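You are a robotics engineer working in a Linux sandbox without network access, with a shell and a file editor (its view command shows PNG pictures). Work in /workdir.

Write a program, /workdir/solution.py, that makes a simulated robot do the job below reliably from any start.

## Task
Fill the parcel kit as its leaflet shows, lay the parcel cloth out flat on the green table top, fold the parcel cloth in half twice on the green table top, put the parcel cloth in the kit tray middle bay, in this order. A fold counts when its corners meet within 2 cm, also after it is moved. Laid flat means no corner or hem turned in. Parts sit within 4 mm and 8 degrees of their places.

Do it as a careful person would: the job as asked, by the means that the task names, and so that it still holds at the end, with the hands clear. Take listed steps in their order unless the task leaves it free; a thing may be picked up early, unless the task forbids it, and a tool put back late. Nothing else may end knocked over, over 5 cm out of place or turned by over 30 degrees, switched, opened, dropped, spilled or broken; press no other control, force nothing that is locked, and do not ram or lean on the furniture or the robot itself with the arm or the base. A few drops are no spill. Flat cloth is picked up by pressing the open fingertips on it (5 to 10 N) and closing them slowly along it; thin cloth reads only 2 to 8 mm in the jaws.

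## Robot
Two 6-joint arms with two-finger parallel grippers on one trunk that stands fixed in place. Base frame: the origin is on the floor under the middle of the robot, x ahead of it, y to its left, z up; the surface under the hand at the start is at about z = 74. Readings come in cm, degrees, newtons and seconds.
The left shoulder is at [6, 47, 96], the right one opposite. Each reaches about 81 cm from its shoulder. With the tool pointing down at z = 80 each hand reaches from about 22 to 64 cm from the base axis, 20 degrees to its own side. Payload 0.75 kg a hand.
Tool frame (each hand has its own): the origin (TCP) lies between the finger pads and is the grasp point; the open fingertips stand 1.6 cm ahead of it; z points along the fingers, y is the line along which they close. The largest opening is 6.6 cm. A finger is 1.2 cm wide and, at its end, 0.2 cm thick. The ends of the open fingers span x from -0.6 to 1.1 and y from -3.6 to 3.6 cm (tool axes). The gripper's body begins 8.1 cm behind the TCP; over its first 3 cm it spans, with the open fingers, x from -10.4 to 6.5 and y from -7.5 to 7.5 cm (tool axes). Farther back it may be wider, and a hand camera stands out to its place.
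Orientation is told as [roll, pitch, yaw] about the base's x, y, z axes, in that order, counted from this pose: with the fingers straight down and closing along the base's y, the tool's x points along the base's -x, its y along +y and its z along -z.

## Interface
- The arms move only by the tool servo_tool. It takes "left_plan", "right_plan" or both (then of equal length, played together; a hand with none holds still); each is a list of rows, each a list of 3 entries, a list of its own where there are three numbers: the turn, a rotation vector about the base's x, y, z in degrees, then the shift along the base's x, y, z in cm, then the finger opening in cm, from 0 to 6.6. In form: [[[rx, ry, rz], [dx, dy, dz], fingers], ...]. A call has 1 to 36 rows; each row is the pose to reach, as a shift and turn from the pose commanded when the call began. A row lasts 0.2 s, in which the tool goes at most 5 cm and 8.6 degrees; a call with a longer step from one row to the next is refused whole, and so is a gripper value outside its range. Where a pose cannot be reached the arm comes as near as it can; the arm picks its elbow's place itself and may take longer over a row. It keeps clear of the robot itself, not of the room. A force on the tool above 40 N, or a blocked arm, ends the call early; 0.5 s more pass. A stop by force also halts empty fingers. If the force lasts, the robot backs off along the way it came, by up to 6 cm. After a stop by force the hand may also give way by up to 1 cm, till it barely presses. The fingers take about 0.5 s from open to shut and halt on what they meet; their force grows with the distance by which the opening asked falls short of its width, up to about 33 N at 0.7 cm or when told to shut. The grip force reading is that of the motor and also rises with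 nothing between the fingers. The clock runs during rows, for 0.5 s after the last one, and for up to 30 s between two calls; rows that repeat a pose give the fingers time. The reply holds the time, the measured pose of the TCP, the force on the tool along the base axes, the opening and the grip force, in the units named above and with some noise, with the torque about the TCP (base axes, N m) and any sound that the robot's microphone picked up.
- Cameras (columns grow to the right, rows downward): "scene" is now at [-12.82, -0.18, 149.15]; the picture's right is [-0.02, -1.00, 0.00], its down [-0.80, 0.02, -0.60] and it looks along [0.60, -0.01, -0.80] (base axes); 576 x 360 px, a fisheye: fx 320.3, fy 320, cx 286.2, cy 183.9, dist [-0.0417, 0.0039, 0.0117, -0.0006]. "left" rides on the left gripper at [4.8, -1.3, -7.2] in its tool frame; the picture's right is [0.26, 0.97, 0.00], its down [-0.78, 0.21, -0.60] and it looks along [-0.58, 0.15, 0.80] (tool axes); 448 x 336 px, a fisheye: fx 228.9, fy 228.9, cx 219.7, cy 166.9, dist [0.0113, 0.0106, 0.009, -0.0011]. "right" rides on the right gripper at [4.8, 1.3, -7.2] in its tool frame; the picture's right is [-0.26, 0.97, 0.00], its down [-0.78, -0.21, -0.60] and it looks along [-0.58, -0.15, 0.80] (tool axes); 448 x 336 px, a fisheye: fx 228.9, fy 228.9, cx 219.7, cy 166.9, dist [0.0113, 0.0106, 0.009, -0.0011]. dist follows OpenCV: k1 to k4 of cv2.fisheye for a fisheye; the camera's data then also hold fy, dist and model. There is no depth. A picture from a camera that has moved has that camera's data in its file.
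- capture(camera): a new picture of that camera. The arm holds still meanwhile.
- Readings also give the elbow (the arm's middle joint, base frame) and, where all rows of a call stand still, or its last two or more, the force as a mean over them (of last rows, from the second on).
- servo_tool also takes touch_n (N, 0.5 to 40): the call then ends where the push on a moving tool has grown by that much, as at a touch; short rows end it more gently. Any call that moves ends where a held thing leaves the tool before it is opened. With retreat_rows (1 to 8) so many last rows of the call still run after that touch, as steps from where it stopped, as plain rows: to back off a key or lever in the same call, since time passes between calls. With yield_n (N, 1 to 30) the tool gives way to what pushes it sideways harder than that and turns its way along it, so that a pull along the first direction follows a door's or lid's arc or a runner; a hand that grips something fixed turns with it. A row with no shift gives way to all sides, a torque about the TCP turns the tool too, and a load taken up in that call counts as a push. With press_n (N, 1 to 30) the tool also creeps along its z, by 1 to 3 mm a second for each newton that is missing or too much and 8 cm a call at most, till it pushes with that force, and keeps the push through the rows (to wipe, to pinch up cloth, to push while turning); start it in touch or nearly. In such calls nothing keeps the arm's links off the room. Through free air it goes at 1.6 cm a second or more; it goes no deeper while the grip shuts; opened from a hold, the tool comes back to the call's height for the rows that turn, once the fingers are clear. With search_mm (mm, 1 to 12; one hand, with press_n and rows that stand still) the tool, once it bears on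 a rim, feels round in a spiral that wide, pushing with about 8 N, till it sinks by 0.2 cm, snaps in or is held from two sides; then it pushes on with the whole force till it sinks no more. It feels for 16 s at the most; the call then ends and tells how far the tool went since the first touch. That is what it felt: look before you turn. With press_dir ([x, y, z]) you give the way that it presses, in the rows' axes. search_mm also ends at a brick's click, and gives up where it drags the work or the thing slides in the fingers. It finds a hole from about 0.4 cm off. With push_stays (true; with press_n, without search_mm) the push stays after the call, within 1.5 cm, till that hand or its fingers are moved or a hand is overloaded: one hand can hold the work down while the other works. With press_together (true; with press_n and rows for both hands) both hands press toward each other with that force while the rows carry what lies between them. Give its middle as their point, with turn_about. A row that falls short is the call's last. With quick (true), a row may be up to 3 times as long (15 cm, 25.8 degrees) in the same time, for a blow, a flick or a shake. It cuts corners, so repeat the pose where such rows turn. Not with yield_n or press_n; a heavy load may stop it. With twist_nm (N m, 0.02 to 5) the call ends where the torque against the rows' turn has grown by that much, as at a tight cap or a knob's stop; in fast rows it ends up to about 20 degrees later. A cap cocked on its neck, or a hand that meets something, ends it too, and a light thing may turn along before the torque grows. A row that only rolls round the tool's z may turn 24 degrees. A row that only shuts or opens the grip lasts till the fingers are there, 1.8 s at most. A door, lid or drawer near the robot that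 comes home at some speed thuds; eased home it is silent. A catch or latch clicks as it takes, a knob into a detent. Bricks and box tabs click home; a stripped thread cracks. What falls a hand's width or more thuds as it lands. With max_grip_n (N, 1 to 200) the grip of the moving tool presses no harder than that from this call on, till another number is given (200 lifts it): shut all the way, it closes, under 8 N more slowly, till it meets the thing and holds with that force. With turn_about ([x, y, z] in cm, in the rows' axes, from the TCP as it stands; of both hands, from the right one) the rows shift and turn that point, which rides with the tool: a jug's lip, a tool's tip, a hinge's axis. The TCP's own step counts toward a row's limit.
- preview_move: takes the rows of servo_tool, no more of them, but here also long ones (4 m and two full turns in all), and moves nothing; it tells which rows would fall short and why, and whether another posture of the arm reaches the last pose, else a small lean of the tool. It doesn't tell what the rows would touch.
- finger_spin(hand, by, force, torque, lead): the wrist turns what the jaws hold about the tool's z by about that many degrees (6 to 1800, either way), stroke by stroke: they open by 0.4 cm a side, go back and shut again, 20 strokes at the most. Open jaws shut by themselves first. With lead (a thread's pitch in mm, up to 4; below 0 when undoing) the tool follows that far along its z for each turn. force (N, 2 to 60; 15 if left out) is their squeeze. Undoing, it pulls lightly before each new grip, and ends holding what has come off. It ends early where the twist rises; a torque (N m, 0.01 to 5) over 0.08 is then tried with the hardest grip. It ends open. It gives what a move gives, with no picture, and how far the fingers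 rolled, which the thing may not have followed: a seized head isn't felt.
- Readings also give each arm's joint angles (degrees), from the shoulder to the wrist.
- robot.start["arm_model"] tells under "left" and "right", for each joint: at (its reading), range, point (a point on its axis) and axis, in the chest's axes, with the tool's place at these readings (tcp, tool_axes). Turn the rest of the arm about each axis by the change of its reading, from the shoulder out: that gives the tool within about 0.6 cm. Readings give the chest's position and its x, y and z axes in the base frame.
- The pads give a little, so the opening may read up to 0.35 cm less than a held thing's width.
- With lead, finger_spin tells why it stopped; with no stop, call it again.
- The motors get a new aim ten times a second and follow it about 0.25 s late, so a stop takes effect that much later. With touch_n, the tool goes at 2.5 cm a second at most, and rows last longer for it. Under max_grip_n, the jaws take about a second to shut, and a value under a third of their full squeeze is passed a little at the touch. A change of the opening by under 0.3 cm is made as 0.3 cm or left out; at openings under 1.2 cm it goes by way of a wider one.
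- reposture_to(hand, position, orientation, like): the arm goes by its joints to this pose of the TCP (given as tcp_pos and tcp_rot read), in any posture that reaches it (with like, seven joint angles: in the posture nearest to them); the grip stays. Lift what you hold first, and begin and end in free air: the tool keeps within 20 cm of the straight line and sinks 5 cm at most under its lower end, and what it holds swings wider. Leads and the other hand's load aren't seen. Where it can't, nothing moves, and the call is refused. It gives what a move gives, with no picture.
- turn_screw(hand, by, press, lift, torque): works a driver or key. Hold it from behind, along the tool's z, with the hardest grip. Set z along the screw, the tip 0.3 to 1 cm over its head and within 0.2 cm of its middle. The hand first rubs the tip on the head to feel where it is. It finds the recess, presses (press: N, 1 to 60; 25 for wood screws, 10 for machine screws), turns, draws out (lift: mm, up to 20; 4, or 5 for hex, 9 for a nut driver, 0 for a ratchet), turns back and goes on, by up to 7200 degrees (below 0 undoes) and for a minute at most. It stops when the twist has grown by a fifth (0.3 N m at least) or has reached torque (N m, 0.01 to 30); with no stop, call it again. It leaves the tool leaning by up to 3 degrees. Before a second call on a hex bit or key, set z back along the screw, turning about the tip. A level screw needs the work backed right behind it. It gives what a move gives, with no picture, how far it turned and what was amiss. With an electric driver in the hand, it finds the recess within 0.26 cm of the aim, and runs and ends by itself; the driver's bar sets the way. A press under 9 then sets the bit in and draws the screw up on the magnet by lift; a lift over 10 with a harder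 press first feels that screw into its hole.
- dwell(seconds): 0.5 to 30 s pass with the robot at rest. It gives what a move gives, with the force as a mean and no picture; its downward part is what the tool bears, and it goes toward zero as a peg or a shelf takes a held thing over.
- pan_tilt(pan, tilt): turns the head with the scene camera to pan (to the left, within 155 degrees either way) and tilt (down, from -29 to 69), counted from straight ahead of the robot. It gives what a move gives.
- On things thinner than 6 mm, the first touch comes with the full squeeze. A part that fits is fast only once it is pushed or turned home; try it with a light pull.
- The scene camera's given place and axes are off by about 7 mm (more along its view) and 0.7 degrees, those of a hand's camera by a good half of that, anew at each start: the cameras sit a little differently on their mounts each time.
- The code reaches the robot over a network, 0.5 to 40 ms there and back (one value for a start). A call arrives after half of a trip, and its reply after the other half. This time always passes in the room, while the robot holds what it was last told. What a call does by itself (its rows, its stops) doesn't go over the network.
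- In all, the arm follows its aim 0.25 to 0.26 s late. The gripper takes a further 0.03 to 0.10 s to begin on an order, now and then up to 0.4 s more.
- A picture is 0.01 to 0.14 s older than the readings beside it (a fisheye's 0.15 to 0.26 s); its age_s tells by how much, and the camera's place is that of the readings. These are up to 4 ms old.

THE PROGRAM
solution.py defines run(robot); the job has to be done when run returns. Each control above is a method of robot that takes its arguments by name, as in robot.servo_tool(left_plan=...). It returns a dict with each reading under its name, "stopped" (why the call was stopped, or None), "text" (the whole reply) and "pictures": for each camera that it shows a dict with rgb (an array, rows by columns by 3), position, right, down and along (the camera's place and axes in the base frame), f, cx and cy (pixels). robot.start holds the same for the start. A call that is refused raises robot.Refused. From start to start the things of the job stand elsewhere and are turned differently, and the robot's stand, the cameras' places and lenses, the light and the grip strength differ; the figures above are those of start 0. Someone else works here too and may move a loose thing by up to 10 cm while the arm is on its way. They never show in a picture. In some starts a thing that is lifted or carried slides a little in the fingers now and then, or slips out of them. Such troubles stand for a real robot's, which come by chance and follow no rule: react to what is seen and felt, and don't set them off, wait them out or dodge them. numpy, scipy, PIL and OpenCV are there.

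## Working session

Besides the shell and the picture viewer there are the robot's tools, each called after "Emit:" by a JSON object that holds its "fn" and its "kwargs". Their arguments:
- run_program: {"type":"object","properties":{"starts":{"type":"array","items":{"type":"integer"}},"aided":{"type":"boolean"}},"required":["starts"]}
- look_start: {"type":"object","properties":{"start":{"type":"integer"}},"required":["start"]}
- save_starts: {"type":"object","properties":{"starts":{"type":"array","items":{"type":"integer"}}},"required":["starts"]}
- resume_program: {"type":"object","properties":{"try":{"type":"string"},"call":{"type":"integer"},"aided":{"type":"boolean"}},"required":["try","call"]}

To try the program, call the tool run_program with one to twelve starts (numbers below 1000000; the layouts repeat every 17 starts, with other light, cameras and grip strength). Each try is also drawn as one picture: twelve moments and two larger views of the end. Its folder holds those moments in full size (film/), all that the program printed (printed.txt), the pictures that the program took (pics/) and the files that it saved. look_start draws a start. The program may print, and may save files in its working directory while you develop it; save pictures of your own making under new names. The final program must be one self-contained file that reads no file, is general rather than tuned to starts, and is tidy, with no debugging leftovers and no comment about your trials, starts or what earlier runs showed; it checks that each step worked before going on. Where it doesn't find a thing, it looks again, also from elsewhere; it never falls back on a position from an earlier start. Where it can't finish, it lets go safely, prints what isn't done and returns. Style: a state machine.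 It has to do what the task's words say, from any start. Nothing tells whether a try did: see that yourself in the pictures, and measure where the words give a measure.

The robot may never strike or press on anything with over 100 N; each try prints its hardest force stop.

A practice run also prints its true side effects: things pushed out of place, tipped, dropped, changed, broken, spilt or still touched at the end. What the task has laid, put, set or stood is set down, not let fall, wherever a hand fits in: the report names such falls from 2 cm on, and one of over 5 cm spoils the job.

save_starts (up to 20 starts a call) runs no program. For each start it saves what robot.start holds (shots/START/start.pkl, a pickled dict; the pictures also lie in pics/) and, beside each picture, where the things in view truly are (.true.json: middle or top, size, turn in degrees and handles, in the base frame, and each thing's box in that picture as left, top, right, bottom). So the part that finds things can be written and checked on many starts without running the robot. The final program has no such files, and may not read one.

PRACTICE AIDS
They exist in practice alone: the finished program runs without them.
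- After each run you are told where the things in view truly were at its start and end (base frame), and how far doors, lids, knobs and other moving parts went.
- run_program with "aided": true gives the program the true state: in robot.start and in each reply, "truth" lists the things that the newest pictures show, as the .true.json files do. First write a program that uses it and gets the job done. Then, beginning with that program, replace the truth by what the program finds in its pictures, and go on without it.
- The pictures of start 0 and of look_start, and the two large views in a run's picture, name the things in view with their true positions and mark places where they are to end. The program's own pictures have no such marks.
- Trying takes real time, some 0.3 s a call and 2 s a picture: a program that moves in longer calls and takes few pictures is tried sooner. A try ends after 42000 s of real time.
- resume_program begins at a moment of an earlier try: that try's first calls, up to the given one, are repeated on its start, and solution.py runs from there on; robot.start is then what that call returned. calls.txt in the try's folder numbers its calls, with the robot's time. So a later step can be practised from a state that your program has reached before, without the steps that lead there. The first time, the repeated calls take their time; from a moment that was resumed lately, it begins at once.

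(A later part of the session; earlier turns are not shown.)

```bash
cd /workdir; sed -n 1,330p src/h_cloth.py
```

```text
# ---------------------------------------------------------------- laying out, folding and stowing the cloth

class Cloth:
    """Spreads the cloth by its corners, folds it twice, and lays it in the tray.

    It is folded from far to near, then from right to left, so its four corners end at the near left.
    """

    SIZES = ((SHORT, LONG), (LONG, SHORT / 2), (LONG / 2, SHORT / 2))
    DUTIES = ("the cloth is not laid flat", "its first fold is not made", "its second fold is not made",
              "it is not in the middle bay")

    def __init__(self, rig, finder):
        self.rig, self.finder = rig, finder
        self.hands = Hands(rig, finder.cloth)
        self.outline = self.expected = self.tail = self.pinched = self.closed = None
        self.spans, self.remedies, self.areas = [], [], []
        self.rounds = self.diagonal = self.folds = self.slides = self.stage = 0

    @property
    def board(self):
        """Where the leaflet begins, behind the place for the cloth."""
        return apply(self.finder.leaflet.T, [[0, -LEAFLET.WIDTH / 2, 0], [0, 8, 0]])[:, 0].min()

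    @property
    def wall(self):
        """Where the tray begins, to the right of the place for the cloth."""
        return apply(self.finder.tray.T, TRAY.pieces()[0])[:, 1].max()

    @property
    def place(self):
        """Where the middle of the flat cloth is to lie."""
        front = self.finder.front
        near = np.clip(front + 0.45 * (self.board - front - SHORT), front + 0.4, max(23, front + 3))
        return on_table((near + SHORT / 2, max(9.3, self.wall + 26)))

    # ------------------------------------------------------------ looking

    def picture(self, arm=None):
        view = self.rig.picture(arm)
        for thing in (self.finder.leaflet, self.finder.tray):
            for piece in thing.shape.pieces():
                view.hide(apply(thing.T, piece), 2)
        dbg.view(self, view)  # DBG
        return view

    def seen(self, *views):
        return Outline(views, self.finder.front, right=min(-48, self.finder.tray.T[1, 3] - 14))

    def expect(self, middle, one, other):
        """Notes a rectangle as the place where the cloth should now be."""
        shares = mesh(*[np.linspace(-0.54, 0.54, 7)] * 2)
        points = (middle + shares[np.abs(shares).max(1) > 0.5] @ (one, other))[:, :2]
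        self.expected = np.maximum(points, (self.finder.front + 0.8, -np.inf))

    def look(self):
        """Looks at the cloth from both sides, and again wherever its border was hidden."""
        rig, finder = self.rig, self.finder
        points, self.expected = self.expected, None
        for arm in rig.arms:
            arm.grip = OPEN
        if points is None:
            rig.park(*rig.arms)
            finder.overview()
            points = self.seen(self.picture()).rim[::10]
        middle, views = points.mean(0), []
        wanted = {arm: points[np.sign(arm.shoulder[1]) * (points - middle)[:, 1] > -3] for arm in rig.arms}
        for distance in (36, 30, 38):
            goals = {arm: rig.viewpoint(arm, on_table((own.min(0) + own.max(0)) / 2), distance,
                                        pitches=(-15, -30, -45, 0), points=on_table(own)) for arm, own in wanted.items()}
            goals = {arm: T for arm, T in goals.items() if T is not None}
            crowded = len(goals) == 2 and apart(*(arm.balls(T, OPEN) for arm, T in goals.items())) < 4
            for group in [{arm: T} for arm, T in goals.items()] if crowded else [goals]:
                rig.go_all(({rig.other(arm): rig.other(arm).park for arm in group} if crowded else {}) | group)
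                views += [self.picture(arm) for arm in group]
            scene = self.picture()
            self.outline = self.seen(scene, *views)
            hidden = self.outline.rim[~self.outline.sure]
            if len(hidden) < 12:
                break
            hidden = hidden[norm(hidden - hidden[len(hidden) // 2]) < 15]
            wanted = {min(rig.arms, key=lambda arm: norm(arm.shoulder[:2] - hidden.mean(0))): hidden}
        finder.cloth.shape, finder.cloth.T = Heap(self.outline.chart, self.outline.mask), np.eye(4)
        dbg.outline(self, [scene] + views)  # DBG

    def approach(self, grabs, poses):
        """Brings the hands over their pinches, makes sure that the cloth still lies as it did, and gives their views."""
        self.hands.hover({arm: shifted(T, -grabs[arm].draw) for arm, T in poses.items()},
                         {arm: grab.opening for arm, grab in grabs.items()})
        views = {arm: self.picture(arm) for arm in grabs}
        inner = on_table(self.outline.chart.xy[cv2.erode(np.uint8(self.outline.mask), np.ones((7, 7))) > 0], 0.15)
        gone = Outline.STEP ** 2 * max((view.sees(inner) & (sample(view.covered(), view.pixel(inner)) < 0.2)).sum()
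                                       for view in views.values())
        log('gone', gone)  # DBG
        if gone > 15:
            raise Retry("the cloth has been moved")
        return views

    def locate(self, ear, reach, views):
        """Moves an ear's tip to where the first view that shows them has its outermost edges meet, if that is within reach."""
        for view in views:
            try:
                now = Outline([view], self.finder.front, ear.tip)
            except Retry:
                continue
            rim = (on_table(now.rim) - ear.tip) @ ear.axes.T
            near = rim[now.sure & (norm(rim - rim[rim.sum(1).argmin()]) < 4.5)]
            if len(near) > 20 and np.ptp(near, axis=0).min() > 1.5:
                tip = np.percentile(near, 10, axis=0)
                log('locate', view.arm and view.arm.name, ear.tip[:2], tip, len(near), norm(near - tip).min(), (ear.tip + tip @ ear.axes)[:2])  # DBG
                if norm(tip) < reach and norm(near - tip).min() < 1.8:
                    ear.tip = ear.tip + tip @ ear.axes
                    return tip @ ear.axes
        log('locate: not found', ear.tip[:2])  # DBG
        return np.zeros(3)

    def inspect(self):
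        """Tells the step that the cloth is ready for."""
        self.look()
        leeway = np.clip((len(self.remedies) - 4) / 8, 0, 1)
        margins = ((1.3, 1.3 + 0.7 * leeway, 1.2 + 0.4 * leeway, 1.1 + 0.8 * leeway), (2.4, 3.5, 2.5), (2.8, 3.5, 2.5))
        fault = self.outline.fault(self.SIZES[self.folds], *margins[self.folds])
        fault = dbg.verdict(self, fault)  # DBG
        if not fault:
            self.stage = self.folds + 1
            return ("fold", "fold over", "stow")[self.folds]
        print(f"the cloth is not {'folded well' if self.folds else 'flat'} yet: {fault}")
        self.folds = self.slides = self.stage = 0
        self.remedies.append(self.remedy())
        return self.remedies[-1]

    def remedy(self):
        """The next step towards a flat cloth: its diagonals are pulled for as long as that gains something."""
        self.areas.append(self.outline.area / LONG / SHORT)
        if not self.remedies:
            return "draw out"
        pulls = len(list(itertools.takewhile(lambda step: step == "pull", self.remedies[::-1])))
        gaining = pulls < 4 or pulls < 7 and self.areas[-1] > max(self.areas[-4:-2], default=0) + 0.02
        log('frame', self.outline.frame(), self.areas[-1])  # DBG
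        return "pull" if gaining and self.areas[-1] > 0.45 and self.outline.frame()[0] < 10 else "spread"

    # ------------------------------------------------------------ spreading

    def draw_out(self):
        """Drags the heap's near lobes apart and towards the robot, which bares the corners that lie in them."""
        hands, points = self.hands, self.outline.chart.xy[self.outline.mask]
        for kind, near, aside in itertools.product((Grab, Touch), (max(29, self.finder.front + 9), 34), (0, -4)):
            ends = on_table((near, max(5 + aside, self.wall + 24))) + np.outer((1, -1), 17 * Y)
            grabs = {}
            for arm, outward, end in zip(self.rig.arms, (150, -127), ends):
                reach = points @ turn(2, outward)[:2, 0]
                start = on_table(points[reach > reach.max() - 3].mean(0))
                way = start + np.array([(0, 0, 0), (0.15, 0.35, 0), (0.35, 0.7, 0), (0.65, 0.92, 0), (1, 1, 0)]) * (end - start)
                grabs[arm] = kind.skid(way, heading(way - arm.shoulder) + 90, 1.8, 30)
            cost, plan = hands.plan(grabs)
            log('draw way', [g.point[:2] for g in grabs.values()], ends[:, :2].tolist(), cost)  # DBG
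            if plan:
                self.approach(grabs, plan[0])
                hands.drag(plan, 7)
                self.expect(ends.mean(0) + 11 * X, 28 * X, 38 * Y)
                return "inspect"
        return "spread"

    def taut(self, indices, scores, middle, axes, inset):
        """The ways of two fingertips that stand so far inside opposite corners, and draw them to their places."""
        outline, starts, ends = self.outline, [], []
        for k in (self.diagonal, self.diagonal + 2):
            back = inset + 1.2 * (scores[k] < 0.2)
            starts.append(outline.foothold(indices[k] + (-1) ** k * int(back / outline.STEP), inset))
            back = np.sqrt(max(norm(starts[-1][:2] - outline.rim[indices[k]]) ** 2 - inset ** 2, inset ** 2))
            ends.append(middle + (((-1, -1), (1, -1), (1, 1), (-1, 1))[k]
                                  * (np.array((LONG, SHORT)) * 0.518 - (back, inset))) @ axes)
        shares, (first, last) = np.linspace(0, 1, 4), ((a - b) / 2 for a, b in (starts, ends))
        halves = (turn(2, shares * wrap(heading(last) - heading(first))) @ unit(first)
                  * np.linspace(norm(first), norm(last), 4)[:, None])
        middles = np.linspace(np.mean(starts, 0), np.mean(ends, 0), 4)
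        return sorted((middles + halves, middles - halves), key=lambda way: -way[:, 1].sum())

    def pull(self):
        """Presses the fingertips on two opposite corners, and draws the diagonal between them taut."""
        hands, (_, indices, scores) = self.hands, self.outline.frame()
        tips = on_table(self.outline.rim[indices])
        yaw = heading((-1, 1, 1, -1) @ tips)
        axes = turn(2, yaw + np.clip(wrap(90 - yaw, 180), -40, 40)).T[:2]
        self.diagonal = {"draw out": 0, "pull": 1 - self.diagonal}.get(self.remedies[-2], norm(tips[:2] - tips[2:]).argmin())
        for inset, aside in itertools.product((1.6, 2.6, 3.6), (0, -2.5, 2.5)):
            ways = self.taut(indices, scores, self.place + aside * Y, axes, inset)
            grabs = {arm: Touch.skid(way, np.full(4, heading(way.mean(0) - arm.shoulder) + 90), 0, 15)
                     for arm, way in zip(self.rig.arms, ways)}
            cost, plan = hands.plan(grabs)
            log('pull way', self.diagonal, inset, aside, [way[[0, -1], :2].tolist() for way in ways], cost, plan and [list(plan[k].values()) for k in (0, -1)])  # DBG
            if plan:
                self.approach(grabs, plan[0])
                hands.drag(plan, 6)
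                dbg.status('pulled')  # DBG
                self.tail = None
                self.expect(self.place + aside * Y, LONG * axes[0], SHORT * axes[1])
                return "inspect"
        self.remedies.append("spread")
        return "spread"

    def pairs(self):
        """Pairs of corners, the most promising first: those that look most like the ends of a long hem."""
        found, last = [], np.array(self.spans[-2:])
        short = 0.25 if self.spans and last[-1] < 32.5 else 1.0 if len(last) == 2 and (abs(last - 36) < 4).all() else 0.6
        for a, b in itertools.combinations(self.outline.corners()[:7], 2):
            share, angle = self.outline.between(a.point, b.point), abs(wrap(a.inward - b.inward))
            adjacent, long = expit(28 * (0.39 - share)), expit(60 * share - 0.06 * angle - 10)
            value = 0.1 + adjacent * (long + short * (1 - long))
            for corner in (a, b):
                value *= np.interp(corner.score, (0, 0.1, 0.2, 0.4, 0.55), (0.3, 0.45, 0.7, 1.1, 1.25))
                if self.tail is not None and (corner.point - self.outline.middle) @ self.tail > 4:
                    value *= 1.25
            if self.tail is not None and last[-1] >= 40:
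                value *= 1 if sum(norm(self.pinched - corner.point).min() < 8 for corner in (a, b)) == 1 else 0.1
            if 17 < norm(b.point - a.point) < LONG + 2.5:
                found.append((value, a, b))
        return sorted(found, key=lambda entry: -entry[0])

    @staticmethod
    def corner_grab(corner):
        return Grab(corner.point + 2.3 * turn(2, corner.inward)[:, 0], corner.inward + 90, 4.4,
                    slack=30 if corner.score > 0.2 else 45)

    def lift_plan(self, corners):
        """The grabs that bring two corners up side by side, and to which side the cloth will trail from them."""
        left, right = self.rig.arms
        grabs = {arm: self.corner_grab(corner) for arm, corner in corners.items()}
        line, middle = grabs[left].point - grabs[right].point, (grabs[left].point + grabs[right].point) / 2
        body = sum(c.score * turn(2, c.inward)[:, 0] for c in corners.values()) + 0.02 * (self.outline.middle - middle)
        sense, swivel = np.sign(np.cross(body, line)[2]), wrap(90 - heading(line))
        shares = np.array([0, 0.33, 0.66, 1])
        centres = middle + shares[:, None] * (on_table((36, 6)) - middle) + (7 + 25 * shares[:, None]) * Z
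        for arm, side in ((left, 1), (right, -1)):
            spin = np.clip(wrap(90 - 90 * sense - 45 * side * sense - corners[arm].inward - swivel), -50, 50)
            grabs[arm].stops = [*(centres + side * 0.46 * turn(2, shares * swivel) @ line),
                                on_table((35 - 12 * sense, 9 + 18 * side), 1)]
            grabs[arm].spins = np.r_[shares, 1] * (swivel + spin)
        return grabs, sense

    def choose(self):
        """The best pair of corners that the hands can take: grabs, plan and side; None if there is none."""
        left, right = self.rig.arms
        pairs, ease, options = self.pairs(), {}, []
        least = 0.18 if norm(self.outline.middle - on_table((36, 5))) > 13 else 0
        for value, a, b in pairs:
            for corners in ({left: a, right: b}, {left: b, right: a}):
                for key in corners.items():
                    if key not in ease:
                        ease[key] = self.hands.ease(key[0], self.corner_grab(key[1]))
                if unit(corners[left].point - corners[right].point)[1] > -0.45 and value > least * pairs[0][0]:
                    options.append((sum(ease[key] for key in corners.items()) / 6 - np.log(value), corners))
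        for cost, corners in sorted(options, key=lambda entry: entry[0])[:6]:
            if np.isfinite(cost):
                grabs, sense = self.lift_plan(corners)
                effort, plan = self.hands.plan(grabs)
                log('pair', cost, effort, sense, [(a.name, c.point[:2], c.inward, c.score) for a, c in corners.items()])  # DBG
                if plan:
                    return grabs, plan, sense
        return None

    def hang(self, tips):
        """How far the cloth hangs down between the hands."""
        view, drops = self.picture(), np.arange(45, 15, -0.5)
        points = np.linspace(*tips, 15)[:, None] - drops[:, None] * Z
        covered = (sample(view.covered(), view.pixel(points)) * view.sees(points)).mean(0) > 0.25
        log('hang', drops[covered.argmax()], covered.any())  # DBG
        return np.clip(drops[covered.argmax()] - 1 if covered.any() else SHORT - 3, 24, LONG - 3)

    def spread(self):
        """Lifts two corners, stretches the cloth between them and lays it down trailing."""
        hands = self.hands
        self.rounds += 1
        choice = self.choose()
        if not choice or self.rounds % 8 == 0:
            return "fetch"
        grabs, plan, sense = choice
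        self.approach(grabs, plan[0])
        hands.take(grabs, plan[0])
        self.finder.cloth.T = None
        hands.carry(plan[1:-1], 2.5)
        self.lay_out(hands.stretch(plan[-2]), sense)
        return "inspect"

    def lay_out(self, span, sense):
        """Lays down the cloth that hangs between the hands, trailing from them along x with this sense."""
        rig, hands, front = self.rig, self.hands, self.finder.front
        sides = dict(zip(rig.arms, (Y, -Y)))
        length = SHORT - 3 if span < 40 else 23.0
        if span <= 32.5:
            hands.carry(hands.onward({arm: [on_table((35, 4), 44) + span / 2 * side] for arm, side in sides.items()}), 2.5)
            length = self.hang([apply(arm.tcp, PAD) for arm in rig.arms])
        depth = min(length + 3, SHORT)
        least = front + (1.3 if front < 20 else 2.5)
        near = np.clip(self.board - SHORT - 4.4, least, max(23, least)) + (SHORT - depth) / 2
        drag = np.clip(self.board - 0.5 - near - depth if sense > 0 else near - 17.8, 2.0, 5)
        for smoothing, back, aside in itertools.product((True, False), (0, 1.5, 3.5), (0, -2.5, 3)):
            middle = on_table((near + depth / 2, max(9.3 if span > 32.5 else 6, self.wall + 8 + span / 2) + aside))
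            end = middle - sense * (depth / 2 - 3 - back) * X
            way = trailing(end, sense * X, length, drag, length + 3 - depth)
            way = way if smoothing else np.vstack([way, end + 0.8 * Z])
            landings = {arm: Grab(end + span / 2 * side, upright_yaw(arm.tcp) + 90, 4.6, slack=30)
                        for arm, side in sides.items() if smoothing}
            plan = hands.onward({arm: [*(way + span / 2 * side), *([landings[arm]] if smoothing else [])]
                                 for arm, side in sides.items()})
            if plan:
                break
        log('lay', span, sense, near, length, smoothing, back, aside, plan and list(plan[-1].values()))  # DBG
        if landings:
            hands.lay(landings, plan)
        else:
            hands.carry(plan)
            hands.release(rig.arms)
        self.tail, self.pinched = sense * X, end + np.outer((0.5, -0.5), span * Y)
        self.spans.append(span)
        self.expect(middle, X * depth, Y * max(span + 6, 34))

    def fetch(self):
        """Brings the cloth within reach of both hands, or shakes it up, by taking it with one."""
        hands, options = self.hands, []
        middle, shake = self.outline.middle, self.rounds % 8 == 0
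        for corner, arm in itertools.product(self.outline.corners()[:7], self.rig.arms):
            grab = self.corner_grab(corner)
            lead = unit(on_table((36, 3)) - middle)
            end = on_table((36, 3), 1) + 9 * lead
            grab.stops = [grab.point + 6 * Z, *([on_table((33, 3 - 8 * arm.sign), 44)] * shake), end + 6 * Z, end]
            grab.spins = np.zeros(len(grab.stops))
            options.append((hands.ease(arm, grab) / 3 - 3 * unit(corner.point - middle) @ lead - corner.score, arm, grab))
        for _, arm, grab in sorted(options, key=lambda entry: entry[0])[:6]:
            plan = hands.plan({arm: grab})[1]
```

```bash
cd /workdir; sed -n 330,700p src/h_cloth.py
```

```text
            plan = hands.plan({arm: grab})[1]
            if plan:
                log('fetch', arm.name, grab.point, grab.stops[-1])  # DBG
                self.approach({arm: grab}, plan[0])
                hands.take({arm: grab}, plan[0])
                self.finder.cloth.T = self.tail = None
                hands.carry(plan[1:], 2.5)
                hands.release([arm])
                return "inspect"
        raise Retry("no hand reaches the cloth")

    def put_down(self):
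        """After a mishap: lowers what the hands still hold onto the middle of the table, and frees them."""
        rig, hands = self.rig, self.hands
        arms, self.expected = hands.holding, None
        for arm in rig.arms:
            if arm not in arms:
                rig.fingers({arm: max(arm.width, 3.0)})
                rig.rise(arm)
        if len(arms) == 1:
            rig.park(rig.other(arms[0]))
        tips = np.array([apply(arm.tcp, PAD) for arm in arms])
        if arms and (tips[:, 2].max() > TABLE + 4 or tips[:, 1].max() < self.wall):
            middle, height = tips.mean(0), tips[:, 2].max() - TABLE
            offsets = (tips - middle) * (1, 1, 0)
            offsets *= 15 / max(15, norm(offsets[0]))
            lifts = [on_table(middle, 36), on_table((38, 2), 36)] * int(middle[1] < self.wall + 5)
            for x, y in ((29, 6), (33, 9), (27, 0), (36, 3)):
                way = np.array((lifts or [on_table((42, y), min(height, 36))])
                               + [on_table((x + 7, y), min(height, 36) / 2 + 1), on_table((x, y), 1)])
                plan = hands.onward({arm: way + offset for arm, offset in zip(arms, offsets)})
                if plan:
                    hands.carry(plan)
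                    break
            self.tail = None
        if arms:
            hands.release(arms)

    # ------------------------------------------------------------ folding

    def crease_grabs(self, ends, way, lift):
        """The grabs that lift the cloth by the crease between its ends, and take the crease's middle along a way."""
        across, grabs = unit(ends[0] - ends[1]), {}
        swivel, half = wrap(90 - heading(across)), norm(ends[0] - ends[1]) / 2 - 2.6
        for arm, sense in zip(self.rig.arms, (1, -1)):
            grab = grabs[arm] = Grab(ends.mean(0) + sense * half * across, heading(across) + 90, 4.5)
            middle = ends.mean(0) + lift * Z
            grab.stops = np.vstack([middle + sense * half * across, (middle + way[0]) / 2 + sense * half * turn(2, swivel / 2) @ across,
                                    way + sense * half * Y])
            grab.spins = swivel * np.r_[0, 0.5, np.ones(len(way))]
        return grabs

    def fold(self):
        """Pinches the cloth at both ends of the crease, lifts it so that it hangs double, and lays it down trailing."""
        hands, quad, hang = self.hands, self.outline.quad(), SHORT / 2 - 2.2
        middles = (quad + np.roll(quad, -1, 0)) / 2
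        ends = max((middles[::2], middles[1::2]), key=lambda ends: norm(ends[0] - ends[1]))
        for x, y in itertools.product((0, 1.5, -1.5), (13.5, 11.5)):
            tips = on_table((max(29.5, self.finder.front + 6.5) + x, y))
            grabs = self.crease_grabs(ends[np.argsort(-ends[:, 1])], grazing(tips, hang, tips[0] - 20.5), hang + 5.5)
            cost, plan = hands.plan(grabs)
            log('fold way', ends[:, :2].round(1).tolist(), tips[:2], cost)  # DBG
            if plan:
                break
        else:
            print("the hands do not reach the crease")
            self.remedies.append("pull" if self.remedies[-2:] != ["pull"] * 2 else "spread")
            return self.remedies[-1]
        self.approach(grabs, plan[0])
        dbg.status('before fold')  # DBG
        hands.take(grabs, plan[0])
        dbg.quick(self, 'f-taken')  # DBG
        self.finder.cloth.T = self.tail = None
        hands.carry(plan[1:4], 2.0)
        self.rig.call("dwell", seconds=0.5)
        dbg.quick(self, 'f-hanging')  # DBG
        hands.carry(plan[4:6], 1.5)
        dbg.quick(self, 'f-grazed')  # DBG
        hands.carry(plan[6:], 1.5)
        dbg.quick(self, 'f-landed')  # DBG
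        hands.loosen(grabs, 3.0, 0.1 * Z, 2.5 * (X + Z))
        dbg.quick(self, 'f-released')  # DBG
        self.expect(tips + SHORT / 4 * X, SHORT / 2 * X, LONG * Y)
        self.folds = 1
        return "inspect"

    def fold_over(self):
        """Lifts the strip's right end with both hands, draws its left end near, and turns the one over onto the other."""
        rig, hands, quad = self.rig, self.hands, self.outline.quad()
        start, end = (row[np.argsort(row[:, 0])] for row in np.split(quad[np.argsort(quad[:, 1])], 2))
        along = unit(end[1] - start[1])
        across = np.cross(along, Z)
        ears = {rig.left: Ear(start[0], along, across), rig.right: Ear(start[1], along, -across)}
        grabs = {rig.left: Shove(ears[rig.left], (-0.6, 2.2), 4.7, 2 * PLY, (0.29, 0.62)),
                 rig.right: Shove(ears[rig.right], (-0.6, 1.4), 4.7, 2 * PLY)}
        arc = np.array([(-22.5, 22), (-18.5, 19), (-9, 13), (-3, 5.5), (0, 1.5)]) @ (along, Z)
        for y in max(5, self.wall + 24.5) + np.array([0, 1.5, -1.5]):
            move = (y - start[0, 1] - 4.1) * along
            way = np.vstack([3 * along + 6 * Z, move + arc])
            for grab in grabs.values():
                grab.stops, grab.spins = grab.point + grab.draw + way, np.zeros(len(way))
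            cost, plan = hands.plan(grabs)
            log('fold over way', start[:, :2].round(1).tolist(), y, cost, plan and list(plan[0].values()))  # DBG
            if plan:
                break
        else:
            print("the hands do not reach the end of the folded cloth")
            self.folds = 0
            return "spread"
        views = self.approach(grabs, plan[0])
        poses = {arm: shifted(T, self.locate(ears[arm], 2.5, [views[arm]])) for arm, T in plan[0].items()}
        dbg.quick(self, 'before')  # DBG
        hands.take(grabs, poses)
        dbg.quick(self, 'taken', rig.left)  # DBG
        self.finder.cloth.T = None
        pads = {arm: on_table(apply(arm.tcp, PAD)) for arm in grabs}
        tail = Ear(start[0] + move + 6 * along, -along, across)
        length = (pads[rig.left] - ears[rig.left].tip) @ along

        def onto_tail(stops):
            shift = tail.tip - ears[rig.left].tip + 0.15 * across - 2 * length * along
            return hands.onward({arm: pad + shift + stops for arm, pad in pads.items()})

        hands.carry(hands.onward({arm: pad + way[:2] for arm, pad in pads.items()}) or plan[1:3], 2.2)
        self.locate(tail, 7, (self.picture(arm) for arm in (None, rig.left)))
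        dbg.quick(self, 'drawn', None, tail.tip); log('ear', length, pads[rig.left] - ears[rig.left].tip)  # DBG
        hands.carry(onto_tail(arc[1:-1] + 0.9 * along) or plan[3:-1], 2.2)
        self.locate(tail, 4, [self.picture(rig.left)])
        dbg.quick(self, 'aim', None, tail.tip)  # DBG
        hands.carry(onto_tail(np.outer((3, 1.5), Z)) or plan[-1:], 1.0)
        self.expect(tail.tip - LONG / 4 * along + SHORT / 4 * across, LONG / 2 * along, SHORT / 2 * across)
        self.folds, self.closed = 2, -along
        hands.loosen(grabs, 2.4, 1.2 * along, along + 3 * Z)
        dbg.quick(self, 'folded', rig.left)  # DBG
        rig.slide(rig.right, shifted(rig.right.tcp, 4 * Z - 14 * Y))
        for margin in (norm(start[1] - start[0]) - 1.9, 1.9):
            shove = Shove(Ear(tail.tip + 4 * PLY * Z, -along, across), (-0.35, margin), OPEN, -0.23)
            plan = hands.onward({rig.left: [shove]})
            log('wipe', margin, plan and list(plan[0].values()))  # DBG
            if plan:
                hands.wipe(rig.left, shove, plan[0][rig.left])
                dbg.quick(self, 'wiped')  # DBG
        return "inspect"

    # ------------------------------------------------------------ stowing

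    def packet(self):
        """The packet's corners, the middle of its closed edge, and the direction in which that edge faces."""
        quad = self.outline.quad()
        middles = (quad + np.roll(quad, -1, 0)) / 2
        k = (unit(middles - quad.mean(0)) @ self.closed).argmax()
        self.closed = unit(middles[k] - middles[k - 2])
        return quad, middles[k], self.closed

    def bay(self):
        """The middle of the tray on the table, and the direction along its bays towards the robot."""
        T = self.finder.tray.T
        return on_table(pos(T)), -np.sign(T[0, 0]) * T[:3, 0]

    def lane(self, quad, goal, swivel):
        """The places of the packet's middle, and its turns, on a smooth way to the goal between tray and leaflet."""
        tray, leaflet, middle = self.finder.tray, self.finder.leaflet, quad.mean(0)
        rim = np.vstack(np.linspace(quad, np.roll(quad, 1, 0), 9)) - middle
        gate = (apply(tray.T, TRAY.half) + apply(leaflet.T, -LEAFLET.WIDTH / 2 * Y)) / 2
        marks = np.array([middle, *[gate, on_table((goal[0], self.wall))] * int(middle[1] > self.wall), goal])
        arcs = np.r_[0, np.cumsum(norm(np.diff(marks[:, :2], axis=0)))]
        shares = np.linspace(0, 1, 3 + 2 * int(arcs[-1] / 8))
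        way = np.array([*(np.interp(shares * arcs[-1], arcs, marks[:, k]) for k in (0, 1)), swivel * shares]).T

        def misfit(inner):
            way[1:-1] = inner.reshape(-1, 3)
            swept, steps = apply(pose(on_table(way, 1), turn(2, way[:, 2])), rim), np.diff(way, axis=0) * (1, 1, 0.2)
            gaps = np.minimum(box_distance(apply(inv(tray.T), swept)[..., :2], TRAY.half[:2]), leaflet.distance(swept))
            return np.r_[0.4 * steps.ravel(), np.diff(steps, axis=0).ravel(), np.maximum(3.5 - gaps, 0).ravel()]

        misfit(least_squares(misfit, way[1:-1].flatten(), max_nfev=30).x)
        gap = 3.5 - misfit(way[1:-1].copy())[6 * len(way) - 9:].max()  # DBG
        dbg.V['gap'] = gap  # DBG
        return on_table(way[::2]), way[::2, 2]

    def slide(self):
        """Slides the packet round the tray to behind its far wall, turning its closed edge towards the middle bay."""
        hands, arm = self.hands, self.rig.right
        (quad, edge, closed), (centre, inward) = self.packet(), self.bay()
        middle, swivel = quad.mean(0), wrap(heading(inward) - heading(closed))
        goal = centre - (16.4 + norm(edge - middle)) * inward
        way, spins = self.lane(quad, goal, swivel)
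        grab = Grab.skid(way + turn(2, spins) @ (2.2 * np.cross(Z, closed)), heading(closed) + 90 + spins, 6.0)
        cost, plan = hands.plan({arm: grab})
        log('slide way', middle[:2], swivel, 'gap', dbg.V['gap'], np.c_[way[:, :2], spins].round(0).tolist(), cost)  # DBG
        if not plan:
            raise Retry("the right hand cannot slide the packet")
        self.approach({arm: grab}, plan[0])
        dbg.quick(self, 'before slide')  # DBG
        hands.drag(plan, 7)
        dbg.quick(self, 'slid')  # DBG
        self.closed, self.slides = inward, self.slides + 1
        self.expect(goal, LONG / 2 * inward, SHORT / 2 * np.cross(Z, inward))
        return "inspect"

    def stow(self):
        """Pinches the packet's closed edge, and tows it over the far wall into the middle bay."""
        rig, hands, finder, arm = self.rig, self.hands, self.finder, self.rig.right
        finder.follow(finder.tray, rig.picture())
        (quad, edge, closed), (centre, inward) = self.packet(), self.bay()
        side, swivel = np.cross(Z, inward), wrap(heading(inward) - heading(closed))
        beyond, aside = (centre - edge) @ inward, (quad.mean(0) - centre) @ side
        log('packet', beyond, aside, swivel)  # DBG
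        if abs(beyond - 17.4) > 2.2 + self.slides / 4 or max(abs(aside), abs(swivel) / 7) > 1 + self.slides / 2:
            return "slide"
        depth = 4.85
        depth = dbg.V.get('depth', depth)  # DBG
        grab = Shove(Ear(edge, -closed, np.cross(Z, closed)), (-0.9, 0), depth + 0.9, 4 * PLY, (0.55, OPEN))
        way = np.array([(-13, 9), (-7, 10.5), (-1, 9.5), (4, 5), (11.15 - depth, 1.8)]) @ (inward, Z)
        grab.stops = np.vstack([grab.point + grab.draw + 1.5 * inward + 6 * Z, centre + way])
        grab.spins = swivel * np.r_[0, np.ones(len(way))]
        cost, plan = hands.plan({arm: grab})
        log('stow way', edge[:2], cost, plan and [plan[0][arm], plan[-1][arm]])  # DBG
        if not plan:
            raise Retry("the right hand cannot tow the packet into the tray")
        self.approach({arm: grab}, plan[0])
        dbg.quick(self, 's-before')  # DBG
        hands.take({arm: grab}, plan[0])
        dbg.quick(self, 's-taken', arm)  # DBG
        finder.cloth.T = None
        hands.carry(plan[1:3], 1.5)
        dbg.scene(self, 's-raised')  # DBG
        hands.carry(plan[3:5], 1.5)
        dbg.scene(self, 's-half')  # DBG
        hands.carry(plan[5:], 1.5)
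        dbg.quick(self, 's-landed', arm)  # DBG
        hands.loosen([arm], 3.0, 1.2 * inward + 0.3 * Z, 3.5 * Z)
        dbg.quick(self, 's-opened')  # DBG
        return "check"

    def check(self):
        """Looks whether the packet lies in the middle bay, inside its walls."""
        rig, tray = self.rig, self.finder.tray
        floor = apply(tray.T, mesh(np.linspace(-7, 7, 15), np.linspace(-5, 5, 11), [TRAY.FLOOR + 1]))
        walls = apply(tray.T, TRAY.lines[np.abs(TRAY.lines[:, 1]) < 10, :3])
        rig.right.grip = OPEN
        goal = rig.viewpoint(rig.right, pos(tray.T), 28, pitches=(-30, -15, -45, 0), points=walls)
        if goal is not None:
            rig.go(rig.right, goal)
        view = rig.picture(rig.right)
        filled, covered = ((sample(view.share("cloth", "white", "tinted"), view.pixel(points)) > 0.5)[view.sees(points)]
                           for points in (floor, walls))
        log('check', filled.sum(), len(filled), covered.sum(), len(covered)); dbg.view(self, view, 'check'); dbg.quick(self, 'stowed')  # DBG
        if filled.sum() < 0.4 * len(filled) + 1:
            raise Retry("the packet is not in the middle bay")
        self.stage = len(self.DUTIES)
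        return "finish"
```

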